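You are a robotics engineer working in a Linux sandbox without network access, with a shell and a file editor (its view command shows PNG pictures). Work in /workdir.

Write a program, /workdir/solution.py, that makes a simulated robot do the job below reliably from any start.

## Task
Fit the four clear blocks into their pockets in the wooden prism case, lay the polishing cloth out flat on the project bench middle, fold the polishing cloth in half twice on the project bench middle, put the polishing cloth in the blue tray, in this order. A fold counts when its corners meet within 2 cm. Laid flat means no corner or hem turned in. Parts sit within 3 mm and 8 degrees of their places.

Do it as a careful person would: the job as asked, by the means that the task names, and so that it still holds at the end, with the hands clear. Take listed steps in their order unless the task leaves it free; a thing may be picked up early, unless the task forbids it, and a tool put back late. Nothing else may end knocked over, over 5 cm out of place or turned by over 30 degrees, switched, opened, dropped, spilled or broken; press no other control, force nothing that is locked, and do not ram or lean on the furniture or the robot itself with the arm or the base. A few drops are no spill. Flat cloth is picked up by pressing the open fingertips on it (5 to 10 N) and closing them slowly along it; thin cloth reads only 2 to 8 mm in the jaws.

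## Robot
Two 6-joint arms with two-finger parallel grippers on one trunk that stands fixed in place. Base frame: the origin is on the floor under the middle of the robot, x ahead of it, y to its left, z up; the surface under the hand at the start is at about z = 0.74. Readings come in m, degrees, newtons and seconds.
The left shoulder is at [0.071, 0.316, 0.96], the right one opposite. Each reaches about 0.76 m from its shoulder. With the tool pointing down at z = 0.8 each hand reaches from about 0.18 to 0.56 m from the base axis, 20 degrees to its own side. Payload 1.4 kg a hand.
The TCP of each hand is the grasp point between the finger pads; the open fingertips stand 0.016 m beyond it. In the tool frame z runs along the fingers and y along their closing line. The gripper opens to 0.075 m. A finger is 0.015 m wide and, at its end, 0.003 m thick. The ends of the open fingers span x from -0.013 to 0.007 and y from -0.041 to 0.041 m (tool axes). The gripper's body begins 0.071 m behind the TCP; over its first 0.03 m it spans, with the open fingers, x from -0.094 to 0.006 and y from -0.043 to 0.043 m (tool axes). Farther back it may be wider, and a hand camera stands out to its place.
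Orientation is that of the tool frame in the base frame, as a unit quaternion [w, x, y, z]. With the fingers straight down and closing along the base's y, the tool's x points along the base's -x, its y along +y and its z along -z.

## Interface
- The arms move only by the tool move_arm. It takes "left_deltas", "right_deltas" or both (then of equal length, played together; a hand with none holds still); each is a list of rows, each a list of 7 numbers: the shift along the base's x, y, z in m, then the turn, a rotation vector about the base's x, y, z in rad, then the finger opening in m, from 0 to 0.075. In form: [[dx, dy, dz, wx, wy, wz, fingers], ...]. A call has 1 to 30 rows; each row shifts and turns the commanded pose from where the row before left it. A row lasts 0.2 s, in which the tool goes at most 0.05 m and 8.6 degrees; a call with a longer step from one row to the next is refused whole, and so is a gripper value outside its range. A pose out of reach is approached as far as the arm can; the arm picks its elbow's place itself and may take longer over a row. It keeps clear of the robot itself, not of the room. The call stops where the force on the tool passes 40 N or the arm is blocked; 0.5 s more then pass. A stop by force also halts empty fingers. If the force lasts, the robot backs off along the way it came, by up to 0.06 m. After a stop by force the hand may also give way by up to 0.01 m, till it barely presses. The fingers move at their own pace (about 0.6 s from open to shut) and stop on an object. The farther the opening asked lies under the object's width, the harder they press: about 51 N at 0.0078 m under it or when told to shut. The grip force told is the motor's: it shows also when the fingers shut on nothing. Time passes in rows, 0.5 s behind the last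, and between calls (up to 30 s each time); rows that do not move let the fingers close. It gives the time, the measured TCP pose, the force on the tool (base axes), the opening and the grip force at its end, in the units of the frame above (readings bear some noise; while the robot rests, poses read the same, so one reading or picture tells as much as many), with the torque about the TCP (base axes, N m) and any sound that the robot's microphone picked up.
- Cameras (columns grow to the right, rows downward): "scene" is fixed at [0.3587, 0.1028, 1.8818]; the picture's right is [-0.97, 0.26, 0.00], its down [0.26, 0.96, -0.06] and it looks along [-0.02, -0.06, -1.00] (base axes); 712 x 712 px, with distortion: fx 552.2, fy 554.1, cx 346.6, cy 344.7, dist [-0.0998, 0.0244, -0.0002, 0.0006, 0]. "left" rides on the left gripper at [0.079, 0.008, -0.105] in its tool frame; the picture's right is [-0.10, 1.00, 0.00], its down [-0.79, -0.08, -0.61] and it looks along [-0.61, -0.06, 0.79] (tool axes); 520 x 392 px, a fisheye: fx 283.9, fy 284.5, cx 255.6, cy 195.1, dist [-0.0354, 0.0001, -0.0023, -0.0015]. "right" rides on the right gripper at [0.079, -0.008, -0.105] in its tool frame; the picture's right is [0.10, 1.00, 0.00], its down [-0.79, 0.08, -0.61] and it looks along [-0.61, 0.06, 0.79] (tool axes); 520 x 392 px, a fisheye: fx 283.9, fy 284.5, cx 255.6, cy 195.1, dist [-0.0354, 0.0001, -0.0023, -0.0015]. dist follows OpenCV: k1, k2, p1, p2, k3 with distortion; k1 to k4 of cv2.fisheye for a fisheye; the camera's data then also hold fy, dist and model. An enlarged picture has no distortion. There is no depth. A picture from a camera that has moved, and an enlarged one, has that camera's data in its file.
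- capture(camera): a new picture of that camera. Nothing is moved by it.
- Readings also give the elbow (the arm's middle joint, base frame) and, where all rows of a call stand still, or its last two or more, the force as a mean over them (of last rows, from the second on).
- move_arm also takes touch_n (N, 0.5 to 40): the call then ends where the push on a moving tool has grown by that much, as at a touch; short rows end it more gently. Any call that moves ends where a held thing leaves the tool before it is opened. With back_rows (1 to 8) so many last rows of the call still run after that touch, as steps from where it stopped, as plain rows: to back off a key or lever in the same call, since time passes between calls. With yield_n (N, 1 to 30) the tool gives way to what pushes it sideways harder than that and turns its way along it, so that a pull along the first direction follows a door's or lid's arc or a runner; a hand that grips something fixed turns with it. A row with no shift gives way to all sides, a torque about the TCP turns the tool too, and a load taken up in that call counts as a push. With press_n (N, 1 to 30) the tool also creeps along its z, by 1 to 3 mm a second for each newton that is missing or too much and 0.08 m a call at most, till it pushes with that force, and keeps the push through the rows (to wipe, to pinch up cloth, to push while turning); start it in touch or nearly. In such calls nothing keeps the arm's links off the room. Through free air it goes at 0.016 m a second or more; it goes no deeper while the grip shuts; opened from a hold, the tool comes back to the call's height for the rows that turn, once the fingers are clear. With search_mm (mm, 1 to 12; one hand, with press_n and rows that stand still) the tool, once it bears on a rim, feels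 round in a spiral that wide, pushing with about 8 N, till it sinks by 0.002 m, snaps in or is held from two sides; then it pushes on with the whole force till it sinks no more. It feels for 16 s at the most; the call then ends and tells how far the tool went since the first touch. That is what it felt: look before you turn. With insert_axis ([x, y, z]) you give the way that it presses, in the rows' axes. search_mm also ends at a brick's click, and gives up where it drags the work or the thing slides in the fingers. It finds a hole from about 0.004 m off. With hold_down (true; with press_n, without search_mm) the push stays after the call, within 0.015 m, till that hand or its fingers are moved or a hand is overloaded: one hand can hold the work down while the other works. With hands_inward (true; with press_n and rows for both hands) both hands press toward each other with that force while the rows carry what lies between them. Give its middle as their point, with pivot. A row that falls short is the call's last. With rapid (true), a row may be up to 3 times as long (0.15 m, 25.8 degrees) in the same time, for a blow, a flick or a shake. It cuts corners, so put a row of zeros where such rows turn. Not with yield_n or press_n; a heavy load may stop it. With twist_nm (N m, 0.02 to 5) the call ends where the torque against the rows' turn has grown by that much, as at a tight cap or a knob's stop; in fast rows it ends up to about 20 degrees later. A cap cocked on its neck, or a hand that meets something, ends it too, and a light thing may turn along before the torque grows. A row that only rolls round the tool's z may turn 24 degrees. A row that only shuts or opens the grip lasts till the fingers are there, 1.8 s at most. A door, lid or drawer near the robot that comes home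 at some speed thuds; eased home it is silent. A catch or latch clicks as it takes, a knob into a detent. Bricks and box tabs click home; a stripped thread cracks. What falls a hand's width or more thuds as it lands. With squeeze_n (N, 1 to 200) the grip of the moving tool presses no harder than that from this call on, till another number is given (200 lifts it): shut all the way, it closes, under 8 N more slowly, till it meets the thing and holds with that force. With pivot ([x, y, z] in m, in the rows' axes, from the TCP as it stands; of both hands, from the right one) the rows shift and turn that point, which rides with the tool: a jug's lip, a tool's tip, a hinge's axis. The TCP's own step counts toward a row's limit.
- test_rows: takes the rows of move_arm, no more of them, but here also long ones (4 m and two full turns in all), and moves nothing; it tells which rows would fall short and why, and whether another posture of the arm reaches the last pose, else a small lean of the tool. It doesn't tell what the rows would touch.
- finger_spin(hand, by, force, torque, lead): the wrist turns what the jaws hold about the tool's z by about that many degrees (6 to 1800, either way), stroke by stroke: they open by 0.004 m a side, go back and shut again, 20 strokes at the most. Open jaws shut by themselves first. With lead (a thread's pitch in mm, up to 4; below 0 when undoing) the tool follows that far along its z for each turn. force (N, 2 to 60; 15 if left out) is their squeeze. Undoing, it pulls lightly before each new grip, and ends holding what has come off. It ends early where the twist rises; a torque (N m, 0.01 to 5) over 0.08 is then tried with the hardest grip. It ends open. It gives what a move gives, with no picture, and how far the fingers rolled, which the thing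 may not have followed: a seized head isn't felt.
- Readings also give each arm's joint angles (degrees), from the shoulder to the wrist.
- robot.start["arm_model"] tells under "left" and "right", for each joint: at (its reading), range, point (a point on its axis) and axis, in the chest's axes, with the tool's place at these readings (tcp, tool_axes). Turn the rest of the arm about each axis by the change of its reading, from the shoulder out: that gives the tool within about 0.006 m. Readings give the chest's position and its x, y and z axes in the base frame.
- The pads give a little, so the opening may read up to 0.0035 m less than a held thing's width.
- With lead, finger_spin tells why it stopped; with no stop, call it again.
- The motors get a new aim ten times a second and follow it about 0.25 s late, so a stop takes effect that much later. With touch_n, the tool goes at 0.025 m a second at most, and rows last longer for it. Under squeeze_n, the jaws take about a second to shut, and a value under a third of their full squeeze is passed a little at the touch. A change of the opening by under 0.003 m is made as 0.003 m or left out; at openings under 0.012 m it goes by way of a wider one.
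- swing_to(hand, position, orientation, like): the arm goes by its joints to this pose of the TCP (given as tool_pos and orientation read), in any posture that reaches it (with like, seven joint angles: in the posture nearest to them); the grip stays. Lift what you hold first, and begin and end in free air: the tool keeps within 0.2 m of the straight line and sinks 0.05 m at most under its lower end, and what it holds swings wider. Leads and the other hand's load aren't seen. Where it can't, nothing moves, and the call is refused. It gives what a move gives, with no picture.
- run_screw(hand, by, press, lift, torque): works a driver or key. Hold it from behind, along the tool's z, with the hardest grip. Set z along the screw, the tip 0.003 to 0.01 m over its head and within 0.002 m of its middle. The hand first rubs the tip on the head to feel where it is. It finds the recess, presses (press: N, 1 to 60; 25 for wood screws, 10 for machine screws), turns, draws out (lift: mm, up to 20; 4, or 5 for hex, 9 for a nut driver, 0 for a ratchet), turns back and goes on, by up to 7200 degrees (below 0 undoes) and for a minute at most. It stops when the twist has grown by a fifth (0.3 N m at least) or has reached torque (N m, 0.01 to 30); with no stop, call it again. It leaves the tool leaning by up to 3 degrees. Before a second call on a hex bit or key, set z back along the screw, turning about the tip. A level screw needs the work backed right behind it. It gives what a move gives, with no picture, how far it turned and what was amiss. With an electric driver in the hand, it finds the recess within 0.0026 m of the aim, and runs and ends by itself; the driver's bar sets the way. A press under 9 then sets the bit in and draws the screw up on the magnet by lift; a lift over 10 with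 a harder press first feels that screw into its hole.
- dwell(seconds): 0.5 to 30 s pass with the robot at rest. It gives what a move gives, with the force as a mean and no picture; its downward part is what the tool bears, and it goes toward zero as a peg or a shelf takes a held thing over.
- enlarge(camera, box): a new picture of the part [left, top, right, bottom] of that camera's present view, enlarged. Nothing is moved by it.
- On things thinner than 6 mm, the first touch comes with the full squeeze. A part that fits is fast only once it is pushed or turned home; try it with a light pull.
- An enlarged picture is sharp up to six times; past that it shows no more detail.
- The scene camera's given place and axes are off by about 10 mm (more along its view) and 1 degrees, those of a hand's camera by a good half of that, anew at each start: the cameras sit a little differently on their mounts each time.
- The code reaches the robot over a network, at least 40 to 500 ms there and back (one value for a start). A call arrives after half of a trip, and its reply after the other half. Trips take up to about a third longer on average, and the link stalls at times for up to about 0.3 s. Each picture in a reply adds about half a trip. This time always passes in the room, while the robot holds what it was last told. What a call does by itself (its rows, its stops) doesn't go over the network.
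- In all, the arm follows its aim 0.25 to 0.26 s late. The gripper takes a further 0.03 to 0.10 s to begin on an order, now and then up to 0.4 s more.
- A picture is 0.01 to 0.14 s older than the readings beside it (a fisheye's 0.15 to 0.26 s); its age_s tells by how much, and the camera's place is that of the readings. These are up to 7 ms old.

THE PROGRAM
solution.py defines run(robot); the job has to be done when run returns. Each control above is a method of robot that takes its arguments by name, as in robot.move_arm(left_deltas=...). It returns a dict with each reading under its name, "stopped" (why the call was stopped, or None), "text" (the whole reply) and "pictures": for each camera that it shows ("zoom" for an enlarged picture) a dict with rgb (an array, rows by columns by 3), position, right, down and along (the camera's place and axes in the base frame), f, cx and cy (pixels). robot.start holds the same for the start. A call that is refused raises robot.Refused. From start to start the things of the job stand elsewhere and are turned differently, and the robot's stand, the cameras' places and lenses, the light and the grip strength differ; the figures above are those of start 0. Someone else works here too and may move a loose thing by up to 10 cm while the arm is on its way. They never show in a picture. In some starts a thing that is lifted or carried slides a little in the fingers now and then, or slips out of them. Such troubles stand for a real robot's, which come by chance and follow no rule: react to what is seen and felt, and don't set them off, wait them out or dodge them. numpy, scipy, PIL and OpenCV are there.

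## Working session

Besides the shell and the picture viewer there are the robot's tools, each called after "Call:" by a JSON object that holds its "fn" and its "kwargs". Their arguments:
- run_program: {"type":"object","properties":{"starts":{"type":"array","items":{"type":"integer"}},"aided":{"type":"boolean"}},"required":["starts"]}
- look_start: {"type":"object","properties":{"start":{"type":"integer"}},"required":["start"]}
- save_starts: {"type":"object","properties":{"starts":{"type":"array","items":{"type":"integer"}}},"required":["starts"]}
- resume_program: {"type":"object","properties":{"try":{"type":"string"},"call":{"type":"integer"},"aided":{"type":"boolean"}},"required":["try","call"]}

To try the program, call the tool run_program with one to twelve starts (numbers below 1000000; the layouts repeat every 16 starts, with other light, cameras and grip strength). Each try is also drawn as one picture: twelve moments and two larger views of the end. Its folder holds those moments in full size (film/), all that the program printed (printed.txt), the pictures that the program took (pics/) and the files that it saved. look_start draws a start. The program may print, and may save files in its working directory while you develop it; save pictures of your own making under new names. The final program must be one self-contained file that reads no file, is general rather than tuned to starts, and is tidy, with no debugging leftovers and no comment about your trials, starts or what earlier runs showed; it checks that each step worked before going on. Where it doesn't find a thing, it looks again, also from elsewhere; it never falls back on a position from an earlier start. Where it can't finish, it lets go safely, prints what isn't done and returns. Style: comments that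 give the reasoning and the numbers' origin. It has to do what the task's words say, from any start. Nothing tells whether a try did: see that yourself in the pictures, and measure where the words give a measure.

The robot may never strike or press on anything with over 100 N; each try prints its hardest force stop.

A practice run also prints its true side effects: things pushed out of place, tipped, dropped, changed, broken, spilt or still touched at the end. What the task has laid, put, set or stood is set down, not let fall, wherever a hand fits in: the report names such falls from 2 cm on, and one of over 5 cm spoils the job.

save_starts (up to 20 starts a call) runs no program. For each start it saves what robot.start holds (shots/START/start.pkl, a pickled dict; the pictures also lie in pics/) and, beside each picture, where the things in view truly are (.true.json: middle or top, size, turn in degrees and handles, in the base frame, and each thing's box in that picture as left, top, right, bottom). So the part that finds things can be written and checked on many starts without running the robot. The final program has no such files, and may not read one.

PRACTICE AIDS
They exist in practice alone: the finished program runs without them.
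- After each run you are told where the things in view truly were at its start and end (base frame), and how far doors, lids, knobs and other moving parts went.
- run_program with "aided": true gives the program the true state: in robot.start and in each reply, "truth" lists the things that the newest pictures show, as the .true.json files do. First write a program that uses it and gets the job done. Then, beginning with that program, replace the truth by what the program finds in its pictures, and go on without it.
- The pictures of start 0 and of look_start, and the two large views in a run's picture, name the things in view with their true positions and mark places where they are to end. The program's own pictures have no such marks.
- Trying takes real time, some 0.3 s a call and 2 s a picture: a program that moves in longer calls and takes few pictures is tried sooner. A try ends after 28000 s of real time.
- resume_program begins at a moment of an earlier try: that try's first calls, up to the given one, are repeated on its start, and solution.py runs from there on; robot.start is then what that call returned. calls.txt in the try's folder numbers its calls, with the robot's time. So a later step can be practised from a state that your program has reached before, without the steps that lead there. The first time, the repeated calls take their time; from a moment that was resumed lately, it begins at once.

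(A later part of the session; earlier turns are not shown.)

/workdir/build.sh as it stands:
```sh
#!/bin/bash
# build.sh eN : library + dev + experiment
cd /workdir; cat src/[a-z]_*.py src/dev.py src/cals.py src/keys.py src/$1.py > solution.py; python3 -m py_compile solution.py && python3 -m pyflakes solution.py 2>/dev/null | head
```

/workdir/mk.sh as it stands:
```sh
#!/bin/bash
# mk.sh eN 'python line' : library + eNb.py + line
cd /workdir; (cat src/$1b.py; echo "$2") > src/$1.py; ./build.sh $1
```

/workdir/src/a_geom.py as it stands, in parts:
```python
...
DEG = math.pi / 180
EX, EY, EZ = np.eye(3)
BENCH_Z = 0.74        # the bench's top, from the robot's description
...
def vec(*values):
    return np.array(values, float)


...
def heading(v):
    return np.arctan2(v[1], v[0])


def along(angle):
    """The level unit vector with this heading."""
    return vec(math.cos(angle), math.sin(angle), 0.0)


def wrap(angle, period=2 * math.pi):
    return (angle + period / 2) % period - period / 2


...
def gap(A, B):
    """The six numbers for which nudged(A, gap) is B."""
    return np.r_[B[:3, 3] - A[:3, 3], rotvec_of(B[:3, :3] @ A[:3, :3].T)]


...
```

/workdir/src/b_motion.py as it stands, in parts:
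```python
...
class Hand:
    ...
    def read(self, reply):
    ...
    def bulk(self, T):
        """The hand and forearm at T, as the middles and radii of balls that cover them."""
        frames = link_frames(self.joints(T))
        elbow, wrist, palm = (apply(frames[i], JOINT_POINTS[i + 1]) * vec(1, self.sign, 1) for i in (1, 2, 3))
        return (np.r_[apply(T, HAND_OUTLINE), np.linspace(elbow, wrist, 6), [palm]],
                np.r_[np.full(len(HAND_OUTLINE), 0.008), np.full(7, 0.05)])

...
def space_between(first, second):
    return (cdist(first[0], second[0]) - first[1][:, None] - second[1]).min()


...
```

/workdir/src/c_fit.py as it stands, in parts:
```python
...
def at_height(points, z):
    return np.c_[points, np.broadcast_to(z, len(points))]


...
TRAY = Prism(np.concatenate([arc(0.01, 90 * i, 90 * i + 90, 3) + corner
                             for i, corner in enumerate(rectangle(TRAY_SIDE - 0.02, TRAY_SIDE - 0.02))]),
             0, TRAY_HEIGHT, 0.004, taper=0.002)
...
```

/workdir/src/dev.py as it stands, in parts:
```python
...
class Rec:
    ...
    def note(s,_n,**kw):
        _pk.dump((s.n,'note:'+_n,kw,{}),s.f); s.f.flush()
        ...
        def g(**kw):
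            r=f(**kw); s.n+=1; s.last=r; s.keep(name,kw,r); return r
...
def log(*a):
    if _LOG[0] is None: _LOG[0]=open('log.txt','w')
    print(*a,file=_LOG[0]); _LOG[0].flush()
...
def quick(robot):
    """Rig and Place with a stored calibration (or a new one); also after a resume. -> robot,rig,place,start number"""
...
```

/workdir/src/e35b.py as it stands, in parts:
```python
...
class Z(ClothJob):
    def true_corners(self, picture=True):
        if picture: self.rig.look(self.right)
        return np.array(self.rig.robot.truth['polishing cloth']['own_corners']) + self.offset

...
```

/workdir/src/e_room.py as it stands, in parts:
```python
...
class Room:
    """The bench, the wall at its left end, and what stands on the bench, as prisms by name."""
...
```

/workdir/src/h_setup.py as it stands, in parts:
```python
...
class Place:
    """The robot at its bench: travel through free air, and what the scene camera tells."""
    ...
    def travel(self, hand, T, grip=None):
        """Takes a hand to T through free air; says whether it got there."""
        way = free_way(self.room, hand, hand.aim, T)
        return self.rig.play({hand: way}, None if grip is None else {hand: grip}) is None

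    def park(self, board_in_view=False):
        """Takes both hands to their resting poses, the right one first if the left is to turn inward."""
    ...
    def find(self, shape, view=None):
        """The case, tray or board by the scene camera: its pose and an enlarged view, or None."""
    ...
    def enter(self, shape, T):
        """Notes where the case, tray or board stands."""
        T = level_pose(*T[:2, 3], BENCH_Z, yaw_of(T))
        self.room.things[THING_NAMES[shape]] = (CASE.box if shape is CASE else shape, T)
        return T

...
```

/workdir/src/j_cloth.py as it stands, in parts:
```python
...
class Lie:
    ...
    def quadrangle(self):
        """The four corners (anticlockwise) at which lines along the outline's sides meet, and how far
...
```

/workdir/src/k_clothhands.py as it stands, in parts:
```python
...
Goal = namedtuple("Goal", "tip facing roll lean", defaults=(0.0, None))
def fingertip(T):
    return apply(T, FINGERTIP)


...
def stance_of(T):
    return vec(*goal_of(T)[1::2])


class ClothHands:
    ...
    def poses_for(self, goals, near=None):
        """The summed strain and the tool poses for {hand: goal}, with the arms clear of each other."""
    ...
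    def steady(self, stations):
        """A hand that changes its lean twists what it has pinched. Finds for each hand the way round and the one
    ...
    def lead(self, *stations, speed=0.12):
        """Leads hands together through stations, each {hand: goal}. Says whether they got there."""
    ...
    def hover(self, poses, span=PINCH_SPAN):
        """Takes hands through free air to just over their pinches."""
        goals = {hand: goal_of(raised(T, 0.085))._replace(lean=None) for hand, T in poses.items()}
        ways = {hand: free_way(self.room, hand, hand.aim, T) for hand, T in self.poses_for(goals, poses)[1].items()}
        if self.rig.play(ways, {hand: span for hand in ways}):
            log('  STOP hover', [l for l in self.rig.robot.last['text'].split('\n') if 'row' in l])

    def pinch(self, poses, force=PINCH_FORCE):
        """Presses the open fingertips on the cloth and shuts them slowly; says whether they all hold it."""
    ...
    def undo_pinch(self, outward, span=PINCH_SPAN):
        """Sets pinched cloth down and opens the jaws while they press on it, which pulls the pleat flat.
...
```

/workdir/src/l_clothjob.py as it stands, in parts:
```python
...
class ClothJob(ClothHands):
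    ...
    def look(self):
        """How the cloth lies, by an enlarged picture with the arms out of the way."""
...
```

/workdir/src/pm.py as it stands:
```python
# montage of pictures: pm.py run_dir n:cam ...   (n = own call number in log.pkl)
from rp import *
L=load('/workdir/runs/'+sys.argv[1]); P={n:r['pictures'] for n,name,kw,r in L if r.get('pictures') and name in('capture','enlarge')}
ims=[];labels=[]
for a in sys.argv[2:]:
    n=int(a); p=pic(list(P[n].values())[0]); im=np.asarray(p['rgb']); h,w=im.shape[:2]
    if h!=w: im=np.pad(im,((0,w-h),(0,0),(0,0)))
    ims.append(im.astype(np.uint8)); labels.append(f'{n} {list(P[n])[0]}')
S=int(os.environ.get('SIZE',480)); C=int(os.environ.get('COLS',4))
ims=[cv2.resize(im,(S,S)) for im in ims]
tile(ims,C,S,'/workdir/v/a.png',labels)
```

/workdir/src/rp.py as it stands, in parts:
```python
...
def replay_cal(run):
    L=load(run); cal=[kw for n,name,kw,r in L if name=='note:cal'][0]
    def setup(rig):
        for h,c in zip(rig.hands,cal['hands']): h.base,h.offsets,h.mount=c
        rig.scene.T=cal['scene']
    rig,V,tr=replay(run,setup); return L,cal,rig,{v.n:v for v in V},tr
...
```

View /workdir/v/a.png

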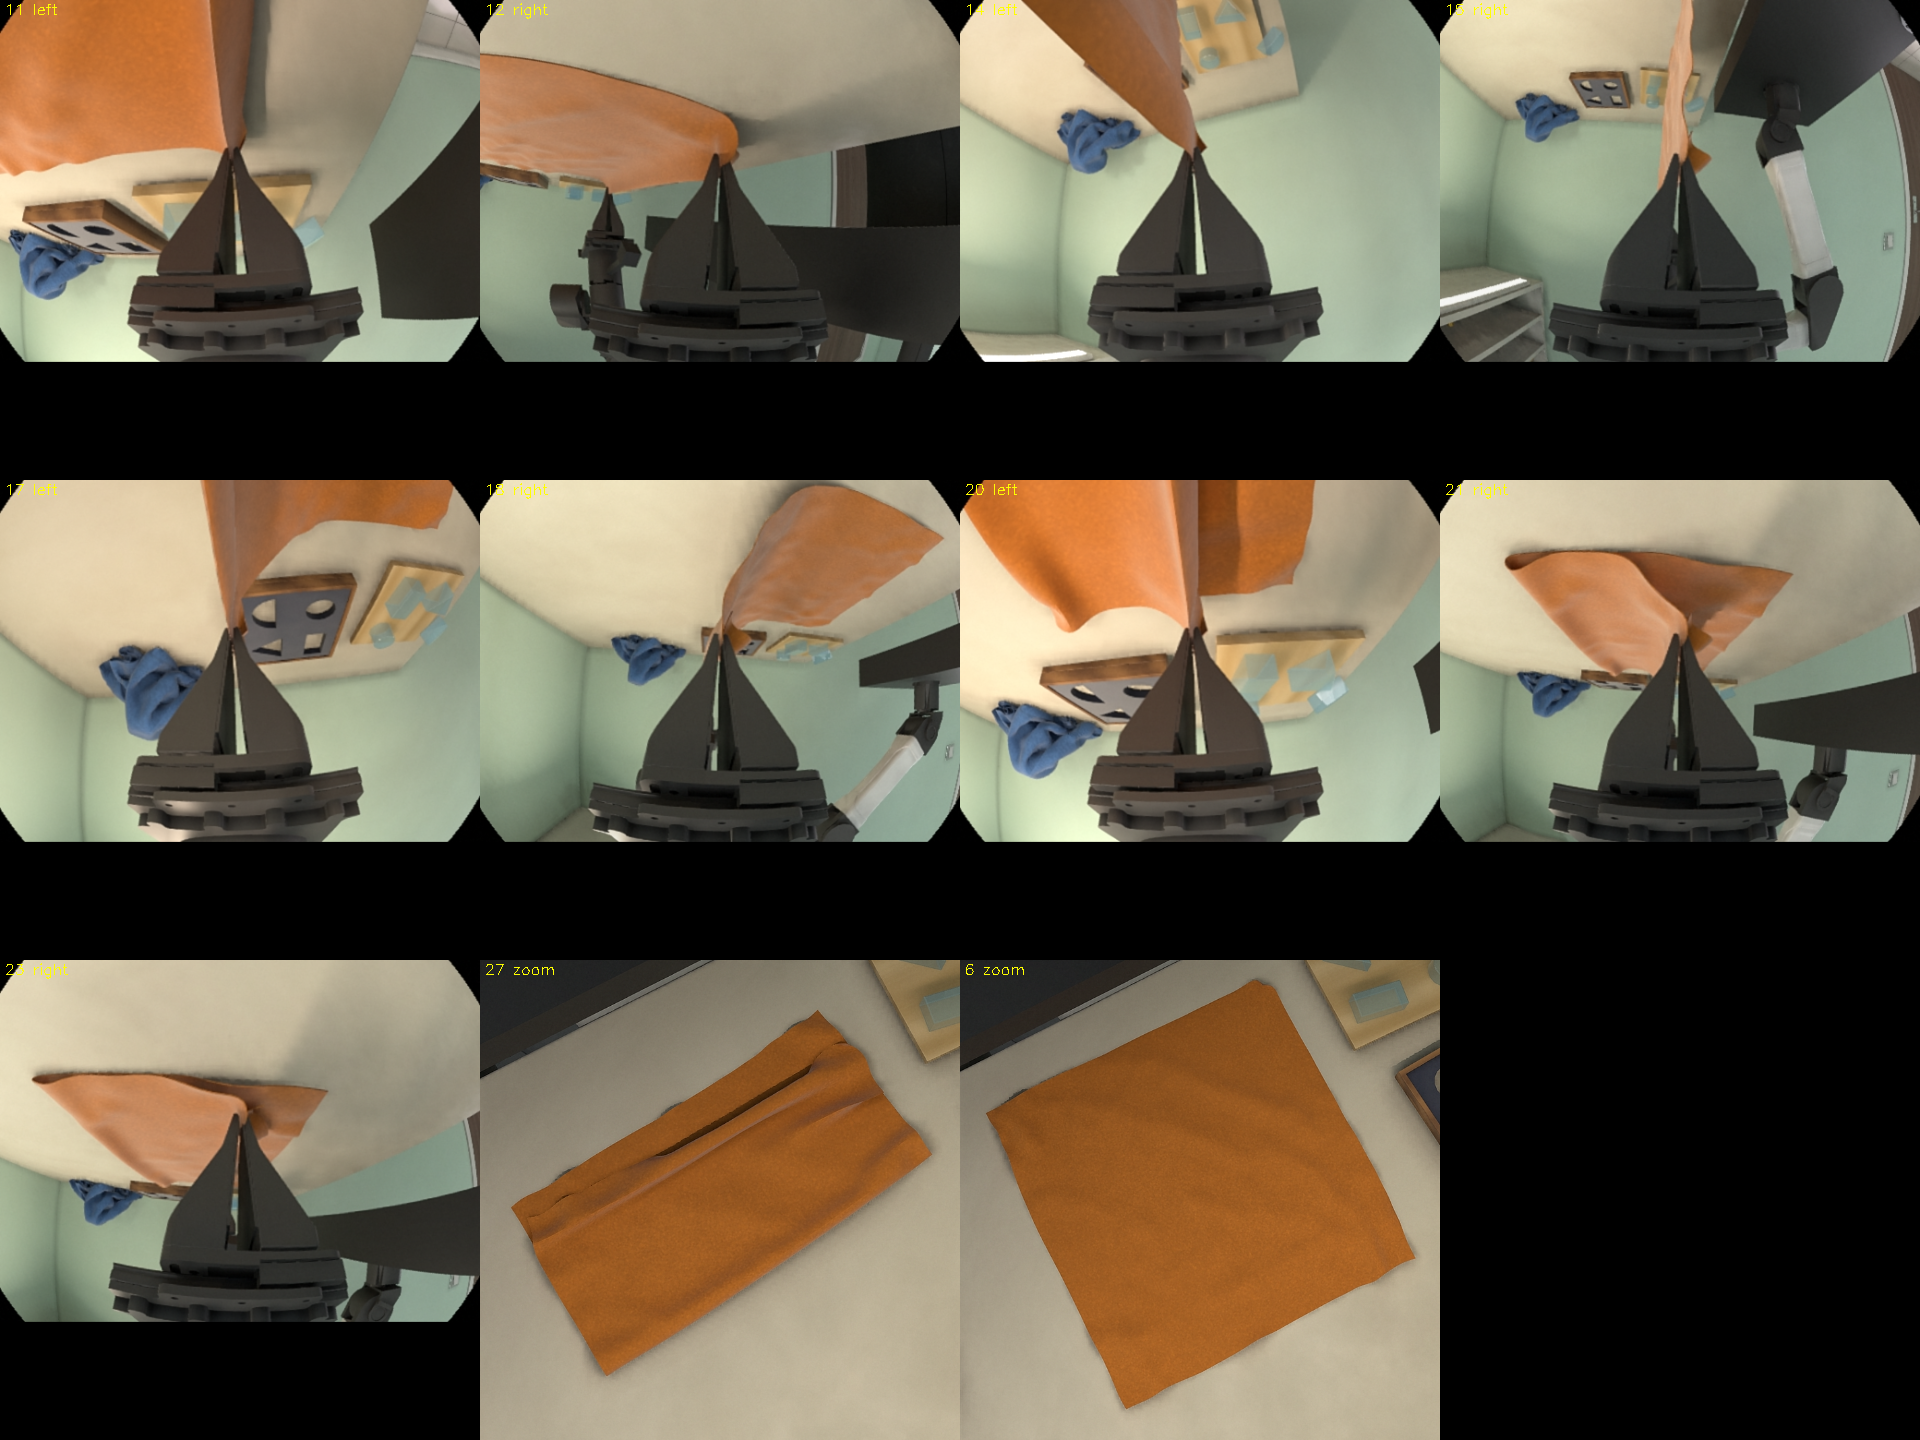

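```bash
cd /workdir
sed -n 160,200p src/a_geom.py
cat > src/e36b.py <<'E'

class Z(ClothJob):
    def true_corners(self, picture=True):
        if picture: self.rig.look(self.right)
        return np.array(self.rig.robot.truth['polishing cloth']['own_corners']) + self.offset

    def zlog(self, tag, both=False):
        if both: self.rig.look(self.left)
        C = self.true_corners(); D = cdist(C, C) * 1e3
        log('   ', self.rig.robot.n, tag, [h.opening for h in (self.right, self.left)], 'tips', [((fingertip(h.at) - BENCH_Z * EZ) * 1e3).round().astype(int).tolist() for h in (self.right, self.left)],
            ((C - BENCH_Z * EZ) * 1e3).round().astype(int).tolist(), np.array([D[0,1],D[2,3],D[1,2],D[0,3],D[0,2],D[1,3]]).round())
        return C

    def z_fold(self, lie, grips, span, force, x0, y0):
        """grips: {hand: (ahead, from side edge or None, facing)}"""
        R, L = self.right, self.left
        corners = at_height(lie.quadrangle()[0], BENCH_Z)
        i = np.argmin((corners + np.roll(corners, -1, 0))[:, 0])
        near = {L: corners[i], R: corners[(i + 1) % 4]}
        half, middle = np.linalg.norm(near[L] - near[R]) / 2, (near[L] + near[R]) / 2
        yaw = heading(corners.mean(0) - middle)
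        ahead = np.mean([g[0] for g in grips.values()])

        def station(point, yaw, x, z, wider=0.0):
            return {h: Goal(point + along(yaw) * x + along(yaw + math.pi / 2) * (0 if g[1] is None else h.sign * (half - g[1] + wider)) + EZ * z, yaw + g[2] * DEG) for h, g in grips.items()}
        O = vec(x0, y0, BENCH_Z)
        self.facing_play = 8 * DEG
        first = [station(middle, yaw, ahead, 0), station(middle, yaw, ahead + 0.03, 0.1), station(O, 0, -0.02, 0.35)]
        strain, st = self.steady(first + [station(O, 0, 0.2, 0.13), station(O, 0, ahead, 0.01)])
        stance = {h: (wrap(g.facing - yaw), g.lean) for h, g in st[0].items()}

        def again(fm, fy, a, z):
            return {h: g._replace(facing=fy + stance[h][0], lean=stance[h][1]) for h, g in station(fm, fy, a, z).items()}
        log(' z_fold', list(grips.values()), span, force, 'strain', round(strain, 1), [(round(f / DEG), round(l / DEG)) for f, l in stance.values()], 'yaw', round(yaw / DEG), 'half', round(half, 3))
        poses = self.poses_for(st[0])[1]
        self.rig.robot.note('pair', G=list(poses.values()))
        self.hover(poses, span)
        if len(grips) == 1:
            other = R if L in grips else L
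            self.place.travel(other, self.poses_for({other: Goal(O + vec(0.05, other.sign * 0.2, 0.13), -other.sign * 80 * DEG, 0, 35 * DEG)})[1][other])
        C0 = self.true_corners(False); order = np.argsort(C0 @ along(yaw)); free = order[2:]
        self.pinch(poses, force); self.zlog('up', True)
        self.lead(*st[1:3]); C = self.zlog('hang', True)
        hanging = 0.35 - (C[free, 2].min() - BENCH_Z)
        self.lead(*[again(O, 0, a, z) for a, z in [(-0.07, hanging + 0.012), (0.07, hanging - 0.04), (0.21, 0.135)]]); C = self.zlog('half', True)[free]
        side = np.sign((C0[free].mean(0) - middle) @ along(yaw + math.pi / 2))
        out = abs((C0[order[:2]].mean(0) - middle) @ along(yaw + math.pi / 2))
        fm = C.mean(0) - EY * side * out if half < 0.12 else C.mean(0); fm[2] = BENCH_Z
        fy = 0.0
        log('   hanging', round(hanging, 3), 'free', fm[:2], 'off lane', round((fm[1] - y0) * 1e3))
        self.lead(*[again(fm, fy, a, z) for a, z in [(0.17, 0.15 - ahead), (0.1, 0.085), (ahead + 0.025, 0.04)]]); C2 = self.zlog('hover', True)[free]
        moved = (C2 - C).mean(0) * vec(1, 1, 0); fm = fm + moved
        miss = np.mean([gap(h.aim, h.at)[:3] for h in grips], 0) * vec(1, 1, 0)
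        log('   moved', (moved * 1e3).round(), 'miss', (miss * 1e3).round())
        self.lead(again(fm - miss, fy, ahead, 0.013)); self.zlog('down', True)
        self.undo_pinch({h: np.zeros(3) for h in grips}, min(span, 0.071))

    def begin(self, tag):
        self.tag = tag; lie = self.look()
        C = np.array(self.rig.robot.truth['polishing cloth']['own_corners'])
        q = lie.quadrangle()[0]
        self.offset = at_height([(q[cdist(C[:, :2], q).argmin(1)] - C[:, :2]).mean(0)], 0)[0]; log('offset', self.offset)
        return lie

def run(robot):
    robot,rig,place,s=quick(robot); job=Z(place); R,L=rig.right,rig.left
    try:
        place.park(); place.enter(TRAY, place.find(TRAY)[0])
        lie=job.begin('turned')
        exec(ACT)
        job.tag='fold2'; job.look()
    except Exception:
        import traceback; log(traceback.format_exc())
    log('end',robot.n,_tm.time()-robot.t0)
E
./mk.sh e36 'ACT="job.z_fold(lie,{R:(.01,None,0)},.068,12,.31,lie.middle[1])"'
```

```text
# A finger's corners (tool axes, y from its inner face): a wedge, measured in the hand's pictures.
FINGER = np.array([[0.006, 0, TIP], [0.006, 0.003, TIP], [-0.001, 0, TIP], [-0.001, 0.003, TIP],
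                   [0.006, 0, -0.06], [0.006, 0.028, -0.06], [-0.055, 0, -0.06], [-0.055, 0.02, -0.06]])
# The hand behind its fingers (tool axes): the jaws' rail and body, the wrist, and the camera.
HAND_BODY = np.r_[box_points((-0.05, -0.055, -0.075), (0.008, 0.055, -0.06), (3, 5, 2)),
                  box_points((-0.094, -0.043, -0.21), (0.006, 0.043, -0.071), (4, 3, 4)),
                  box_points((0.06, -0.028, -0.13), (0.1, 0.028, -0.092), (2, 3, 2))]


def fingers_at(opening):
    return [(FINGER + EY * opening / 2) * vec(1, side, 1) for side in (1, -1)]


def finger_points(opening):
    """Points along the fingers' edges, closest together toward the tips."""
    shares = vec(0, 0.06, 0.13, 0.22, 0.33, 0.48, 0.7, 1)[:, None, None]
    return np.concatenate([(finger[:4] + (finger[4:] - finger[:4]) * shares).reshape(-1, 3)
                           for finger in fingers_at(opening)])


HAND_OUTLINE = np.r_[HAND_BODY, finger_points(0.04)[::3]]


def distance_to_line(points, a, b):
    """From each point to the straight piece a-b."""
    share = np.clip((points - a) @ (b - a) / ((b - a) @ (b - a) + 1e-12), 0, 1)
    return np.linalg.norm(points - a - share[..., None] * (b - a), axis=-1)


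def self_clearance(q):
    """How far the hand stays off the upper arm, the shoulder, the camera mast and the plate that
    carries the shoulders, beyond the margins at which test_rows begins to object."""
    frames = link_frames(q)
    points = apply(frames[-1] @ TOOL_AT_ZERO, HAND_OUTLINE)
    x, y, z = points.T
    upper_arm = apply(frames[0], JOINT_POINTS[1]), apply(frames[1], JOINT_POINTS[2])
    return min(distance_to_line(points, *upper_arm).min() - 0.058,
               distance_to_line(points, JOINT_POINTS[0] - 0.08 * EZ, JOINT_POINTS[0]).min() - 0.078,
               np.hypot(x, y).min() - 0.09,
```

Call:
{"fn": "resume_program", "kwargs": {"try": "046_start0", "call": 103, "aided": true}}

```text
start 0: the program ran to its end; ended at 365 s after 35 calls; force stops 0; side effects: none; picture: runs/049_start0/film.png
truly, at the start (base frame, m): wooden prism case middle [0.608, 0.378, 0.75], turned 172.0 degrees; triangular prism middle [0.346, 0.395, 0.765], turned -70.0 degrees; half-round block middle [0.266, 0.523, 0.754], turned -86.0 degrees; oblong block middle [0.436, 0.367, 0.765], turned -126.0 degrees; round block middle [0.458, 0.475, 0.759], turned -96.0 degrees; polishing cloth middle [0.446, 0.063, 0.764], its own corners [[0.435, 0.18, 0.741], [0.477, 0.101, 0.741], [0.435, -0.082, 0.741], [0.411, 0.116, 0.776]], 17% lying open; cloth tray top [0.451, -0.242, 0.744], turned -96.0 degrees; prism board middle [0.369, 0.438, 0.746], turned -90.0 degrees; blue tray middle [0.451, -0.242, 0.752], turned -96.0 degrees
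truly, at the end (base frame, m): wooden prism case middle [0.608, 0.378, 0.75], turned 172.0 degrees; triangular prism middle [0.346, 0.395, 0.765], turned -70.0 degrees; half-round block middle [0.266, 0.523, 0.754], turned -86.0 degrees; oblong block middle [0.436, 0.367, 0.765], turned -126.0 degrees; round block middle [0.458, 0.475, 0.759], turned -96.0 degrees; polishing cloth middle [0.452, 0.103, 0.758], its own corners [[0.453, 0.116, 0.757], [0.54, 0.043, 0.746], [0.266, 0.028, 0.741], [0.46, 0.077, 0.741]], 27% lying open; project bench middle top [0.49, 0.108, 0.74], turned -90.0 degrees; cloth tray top [0.452, -0.286, 0.744], turned -97.0 degrees; prism board middle [0.369, 0.438, 0.746], turned -90.0 degrees
```

```bash
cd /workdir; d=$(ls -d runs/* | tail -1); cat $d/log.txt | cut -c1-260; cat > last.sh <<'E'
#!/bin/bash
# log of the last run + montage of all its hand pictures and zooms
cd /workdir; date; d=$(ls -d runs/* | tail -1); cat $d/log.txt | cut -c1-250; cd src; COLS=${COLS:-5} SIZE=${SIZE:-390} python3 pm.py $(basename $d) ${@:-all}
E
chmod +x last.sh; sed -i 's/^for a in sys.argv\[2:\]:/for a in (sys.argv[2:] if sys.argv[2]!="all" else [n for n in P if "scene" not in P[n]][1:]):/' src/pm.py; ./last.sh > /dev/null
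```

```text
find tray [ 0.4596 -0.284   0.7404] 83.1197611351476 0.9538461538461539
6 == turned share 0.50 quad [173. 349. 174. 352.] flaw 4 open 0.49 top 0.755 mid [ 0.453 -0.04 ] d01,23,12,03,02,13 [ 13.  10. 345. 341. 351. 335.] C [[-173, -26, 8], [-166, -29, -3], [174, 28, -2], [164, 28, -1]] 
offset [ 0.0086 -0.0002  0.    ]
 z_fold [(0.01, None, 0)] 0.068 12 strain 159.8 [(0, 0)] yaw 9 half 0.087
   miss [-2.5 -0.  -0.4 -0.2 -0.2 -0.1]
   10 right shut [-2.9 -1.1  1.3 -0.9  0.2 -0.2] F [-0.04 -0.32 15.72] 0.0086 40.9 [ 9. -5.]
   up [0.0081]
    13 up [0.0081, 0.0748] tips [[285, 18, 11], [358, 247, 128]] [[281, -37, 11], [287, -44, 1], [636, -12, 2], [626, -12, 3]] [ 14.  10. 350. 346. 356. 341.]
    16 hang [0.0081, 0.0748] tips [[289, 49, 349], [358, 246, 128]] [[308, 23, 306], [367, 37, 129], [295, 78, 1], [352, 65, 95]] [187. 111. 152. 220. 310.  47.]
    19 half [0.0081, 0.0748] tips [[518, 45, 136], [358, 246, 128]] [[531, 15, 91], [521, 14, 1], [253, 57, 0], [458, 54, 1]] [ 91. 205. 271. 122. 296.  75.]
   hanging 0.349 free [0.3551 0.142 ] off lane 96
  STOP out of reach ['right hand out of reach, approached as far as the arm can: row 10 (row 10: the arm would meet the other arm; short by 0.003 m and 1.0 degrees)'] [0.008]
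    22 hover [0.008, 0.0748] tips [[425, 141, 67], [357, 246, 127]] [[457, 122, 18], [549, 43, 6], [275, 28, 1], [469, 77, 1]] [122. 200. 274.  50. 206.  87.]
   moved [17. -3.  0.] miss [0. 0. 0.]
  STOP out of reach ['right hand out of reach, approached as far as the arm can: row 1 (row 1: the arm would meet the other arm; short by 0.024 m and 4.0 degrees)'] [0.008]
    25 down [0.008, 0.0748] tips [[425, 141, 66], [357, 246, 127]] [[457, 122, 18], [549, 43, 6], [275, 28, 1], [469, 77, 1]] [122. 200. 274.  50. 206.  87.]
31 == fold2 share 0.27 quad [107. 327. 160. 238.] flaw 39 open 0.27 top 0.829 mid [0.43  0.066] d01,23,12,03,02,13 [114. 200. 274.  43. 207.  87.] C [[23, 50, 11], [110, -23, 0], [-164, -38, -5], [30, 11, -5]] 
end 31 170.4216547012329
```

View /workdir/v/a.png

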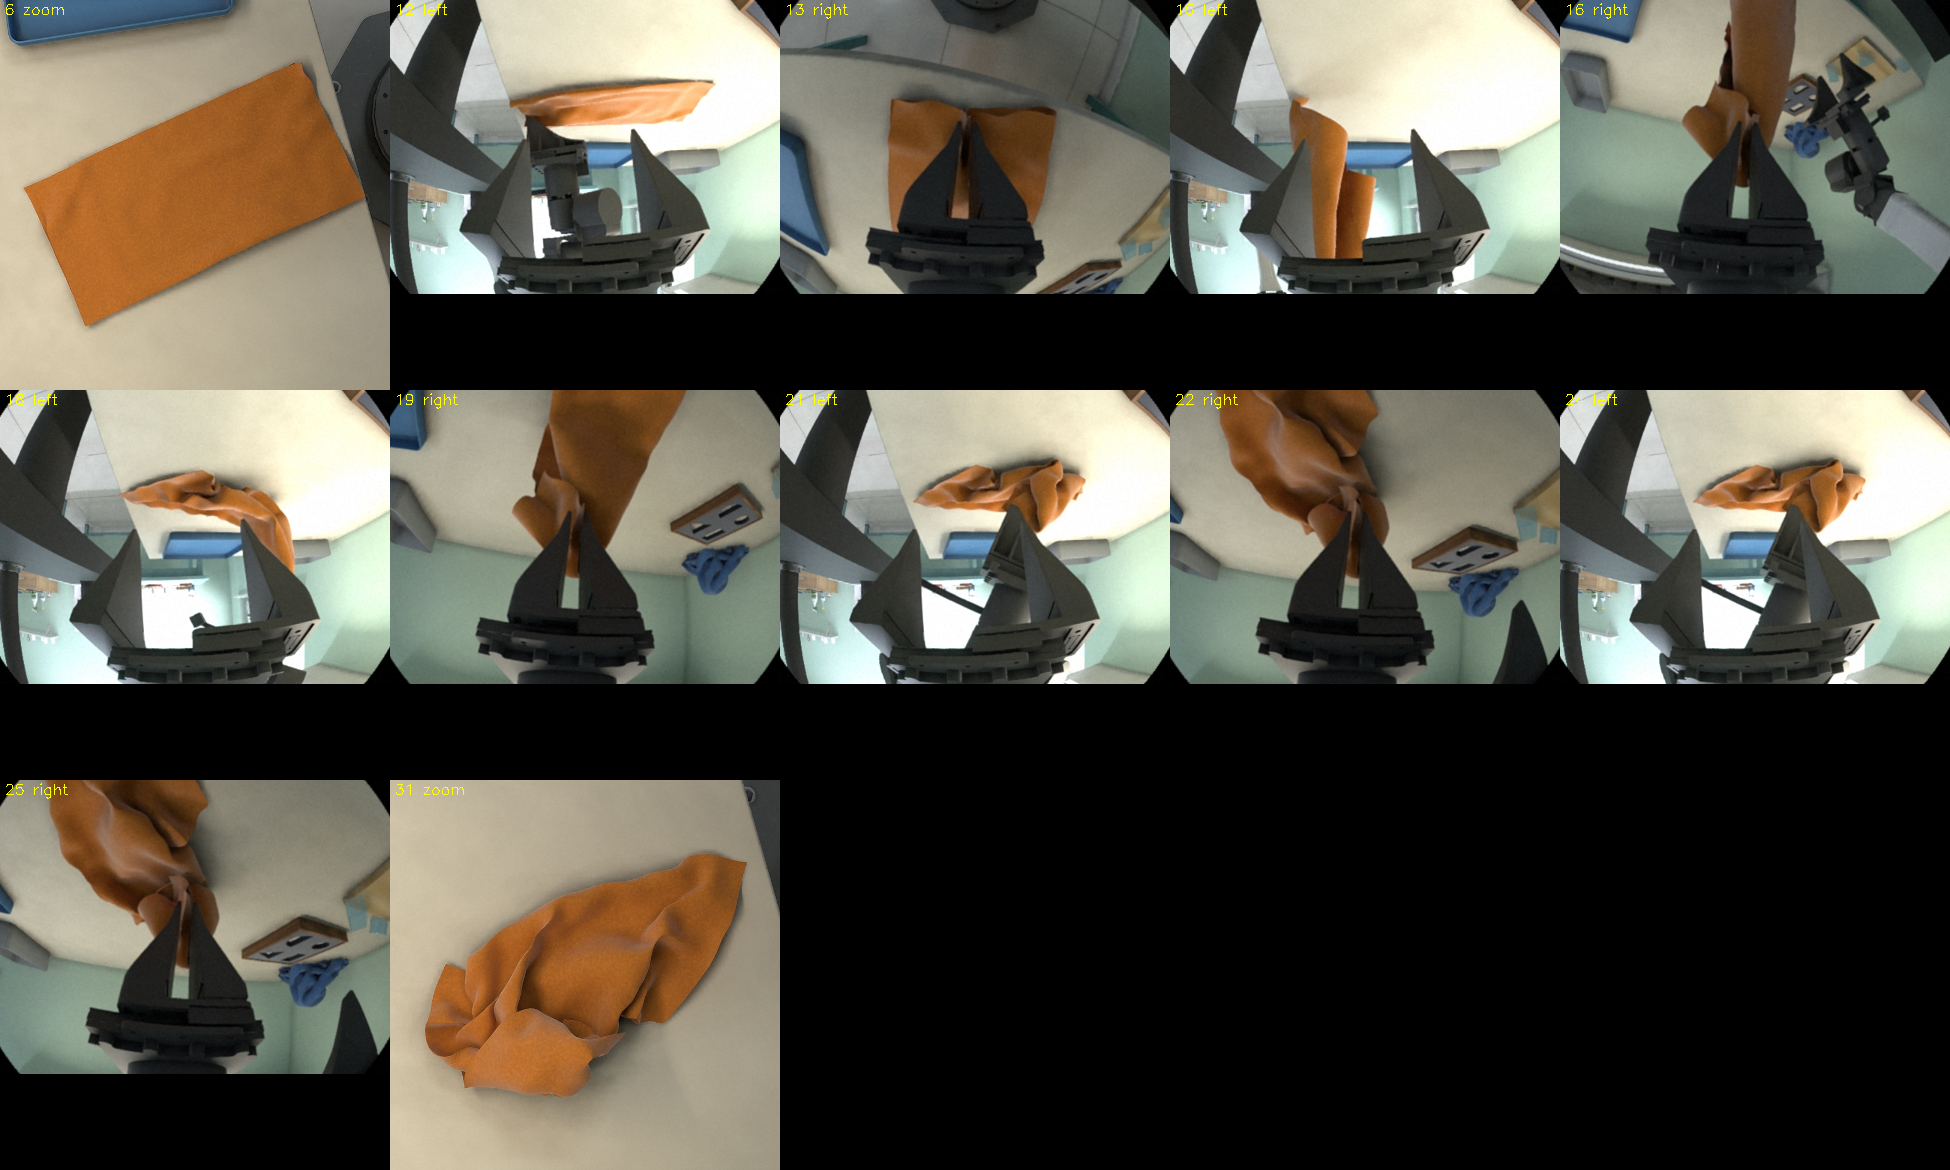

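```bash
cd /workdir
python3 - <<'E'
s=open('src/e36b.py').read()
s=s.replace("""        strain, st = self.steady(first + [station(O, 0, 0.2, 0.13), station(O, 0, ahead, 0.01)])
""","""        strain, st = self.steady([first[0], first[1], station(O, 0, 0.12, 0.1), station(O, 0, ahead, 0.01)])
""")
s=s.replace("lean=stance[h][1]) for h, g","lean=stance[h][1] if z < 0.11 else None) for h, g")
s=s.replace("self.lead(*st[1:3]); C","self.lead(st[1], again(O, 0, -0.02, 0.35)); C")
open('src/e36b.py','w').write(s)
E
./mk.sh e36 'ACT="job.z_fold(lie,{R:(.026,.026,45),L:(.026,.026,-45)},.052,10,.31,lie.middle[1])"'
cat > src/z20.py <<'E'
# offline stance check
from rp import *
L,cal,rig,V,tr=replay_cal('/workdir/runs/049_start0')
place=Place.__new__(Place); place.rig=rig; place.room=Room(cal['front'],cal['left']); job=ClothJob(place); R,Lh=rig.right,rig.left
job.facing_play=8*DEG
for y0 in (0.05,0.14):
  for f in (45,60):
    for x,z in ((.3,0),(.25,.33),(.29,.35),(.38,.27),(.52,.135),(.34,.01)):
        g={h:Goal(vec(x,y0+h.sign*.061,BENCH_Z+z),-h.sign*f*DEG) for h in (R,Lh)}
        s,P=job.poses_for(g); print(y0,f,x,z,round(s,1),[(stance_of(T)/DEG).round() for T in P.values()],round(space_between(*(h.bulk(T) for h,T in P.items())),3))
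E
cd src; python3 z20.py
```

```text
0.05 45 0.3 0 9.9 [array([57., 41.]), array([-47.,  11.])] 0.018
0.05 45 0.25 0.33 1.8 [array([45., 26.]), array([-45.,  57.])] 0.048
0.05 45 0.29 0.35 1.9 [array([45., 31.]), array([-45.,  57.])] 0.047
0.05 45 0.38 0.27 1.7 [array([45., 24.]), array([-45.,  57.])] 0.048
0.05 45 0.52 0.135 1.7 [array([45., 24.]), array([-45.,  57.])] 0.048
0.05 45 0.34 0.01 4.2 [array([43., 22.]), array([-49.,  44.])] 0.028
0.05 60 0.3 0 5.0 [array([62., 41.]), array([-66.,  40.])] 0.036
0.05 60 0.25 0.33 1.7 [array([60., 28.]), array([-60.,  57.])] 0.05
0.05 60 0.29 0.35 1.7 [array([60., 33.]), array([-60.,  54.])] 0.049
0.05 60 0.38 0.27 1.7 [array([60., 22.]), array([-60.,  59.])] 0.049
0.05 60 0.52 0.135 1.7 [array([60., 28.]), array([-60.,  57.])] 0.05
0.05 60 0.34 0.01 5.0 [array([58., 18.]), array([-62.,  44.])] 0.023
0.14 45 0.3 0 38.8 [array([  1., -16.]), array([-51.,  21.])] 0.016
0.14 45 0.25 0.33 1.9 [array([45., 31.]), array([-45.,  57.])] 0.047
0.14 45 0.29 0.35 1.9 [array([45., 35.]), array([-45.,  57.])] 0.048
0.14 45 0.38 0.27 1.8 [array([45., 28.]), array([-45.,  57.])] 0.047
0.14 45 0.52 0.135 1.9 [array([45., 33.]), array([-45.,  57.])] 0.048
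0.14 45 0.34 0.01 4.3 [array([43., 22.]), array([-51.,  44.])] 0.028
0.14 60 0.3 0 6.8 [array([64., 41.]), array([-62.,  16.])] 0.017
0.14 60 0.25 0.33 1.7 [array([60., 32.]), array([-60.,  55.])] 0.05
0.14 60 0.29 0.35 1.6 [array([60., 35.]), array([-60.,  52.])] 0.047
0.14 60 0.38 0.27 1.7 [array([60., 28.]), array([-60.,  57.])] 0.05
0.14 60 0.52 0.135 1.7 [array([60., 37.]), array([-60.,  52.])] 0.05
0.14 60 0.34 0.01 5.0 [array([58., 18.]), array([-62.,  44.])] 0.023
```

```bash
cd /workdir; ./mk.sh e36 'ACT="job.z_fold(lie,{R:(.026,.024,50),L:(.022,.018,-50)},.052,10,.31,lie.middle[1])"'
```

```text
(no output)
```

Call:
{"fn": "resume_program", "kwargs": {"try": "046_start0", "call": 103, "aided": true}}

```text
start 0: the program ran to its end; ended at 371 s after 33 calls; force stops 0; side effects: none; picture: runs/050_start0/film.png
truly, at the start (base frame, m): wooden prism case middle [0.608, 0.378, 0.75], turned 172.0 degrees; triangular prism middle [0.346, 0.395, 0.765], turned -70.0 degrees; half-round block middle [0.266, 0.523, 0.754], turned -86.0 degrees; oblong block middle [0.436, 0.367, 0.765], turned -126.0 degrees; round block middle [0.458, 0.475, 0.759], turned -96.0 degrees; polishing cloth middle [0.446, 0.063, 0.764], its own corners [[0.435, 0.18, 0.741], [0.477, 0.101, 0.741], [0.435, -0.082, 0.741], [0.411, 0.116, 0.776]], 17% lying open; cloth tray top [0.451, -0.242, 0.744], turned -96.0 degrees; prism board middle [0.369, 0.438, 0.746], turned -90.0 degrees; blue tray middle [0.451, -0.242, 0.752], turned -96.0 degrees
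truly, at the end (base frame, m): wooden prism case middle [0.608, 0.378, 0.75], turned 172.0 degrees; triangular prism middle [0.346, 0.395, 0.765], turned -70.0 degrees; half-round block middle [0.266, 0.523, 0.754], turned -86.0 degrees; oblong block middle [0.436, 0.367, 0.765], turned -126.0 degrees; round block middle [0.458, 0.475, 0.759], turned -96.0 degrees; polishing cloth middle [0.491, 0.142, 0.747], its own corners [[0.421, 0.054, 0.75], [0.441, 0.054, 0.746], [0.41, 0.04, 0.741], [0.458, 0.043, 0.741]], 25% lying open; project bench middle top [0.49, 0.108, 0.74], turned -90.0 degrees; cloth tray top [0.452, -0.286, 0.744], turned -97.0 degrees; prism board middle [0.369, 0.438, 0.746], turned -90.0 degrees
```

```bash
cd /workdir; ./last.sh
```

```text
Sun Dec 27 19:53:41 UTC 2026
find tray [ 0.4596 -0.284   0.7403] 83.11976209185637 0.9538461538461539
6 == turned share 0.50 quad [173. 349. 174. 352.] flaw 4 open 0.49 top 0.755 mid [ 0.453 -0.04 ] d01,23,12,03,02,13 [ 13.  10. 345. 341. 351. 335.] C [[-173, -26, 8], [-166, -29, -3], [174, 28, -2], [164, 28, -1]] 
offset [ 0.0086 -0.0002  0.    ]
 z_fold [(0.026, 0.024, 50), (0.022, 0.018, -50)] 0.052 10 strain 12.7 [(50, 45), (-50, -5)] yaw 9 half 0.087
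   miss [-2.5 -1.6 -3.1  1.  -0.7  0.3]
   miss [-4.8  2.3 -2.1 -0.6 -1.2  2. ]
   9 right shut [-3.   4.4  0.7  0.9  0.2  0.3] F [-0.35  0.22 12.42] 0.0024 47.6 [59. 43.]
   9 left shut [  0.2 -11.4  -0.7  -2.4  -0.2   0.5] F [-0.11 -0.4  12.94] 0.0023 41.5 [-37.  -6.]
   up [0.0024, 0.0023]
    12 up [0.0024, 0.0023] tips [[310, -31, 17], [292, 75, 12]] [[298, -53, 30], [301, -53, 23], [624, -4, 2], [614, -5, 4]] [  8.  10. 327. 321. 331. 317.]
    15 hang [0.0024, 0.0023] tips [[291, -2, 356], [288, 107, 347]] [[275, -19, 373], [277, -20, 365], [318, 46, 61], [309, 53, 81]] [  8.  23. 314. 303. 322. 295.]
    18 half [0.0024, 0.0023] tips [[521, -1, 139], [514, 106, 133]] [[509, -15, 158], [510, -17, 151], [363, 56, 1], [386, 54, 1]] [  7.  23. 222. 211. 226. 207.]
   hanging 0.289 free [0.3741 0.1415] off lane 95
    21 hover [0.0024, 0.0023] tips [[423, 89, 45], [422, 199, 39]] [[405, 70, 55], [408, 70, 48], [402, 45, 1], [446, 49, 1]] [ 8. 44. 54. 71. 60. 64.]
   moved [50. -8.  0.] miss [-0. -0.  0.]
    24 down [0.0024, 0.0023] tips [[448, 82, 20], [444, 191, 12]] [[432, 61, 30], [434, 62, 23], [405, 45, 1], [450, 48, 1]] [ 7. 45. 40. 37. 43. 31.]
29 == fold2 share 0.25 quad [182. 191. 165. 164.] flaw 9 open 0.25 top 0.771 mid [0.432 0.048] d01,23,12,03,02,13 [20. 48. 34. 40. 20. 21.] C [[-12, 6, 5], [9, 6, 1], [-23, -8, -4], [26, -5, -4]] 
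end 29 254.64013004302979
```

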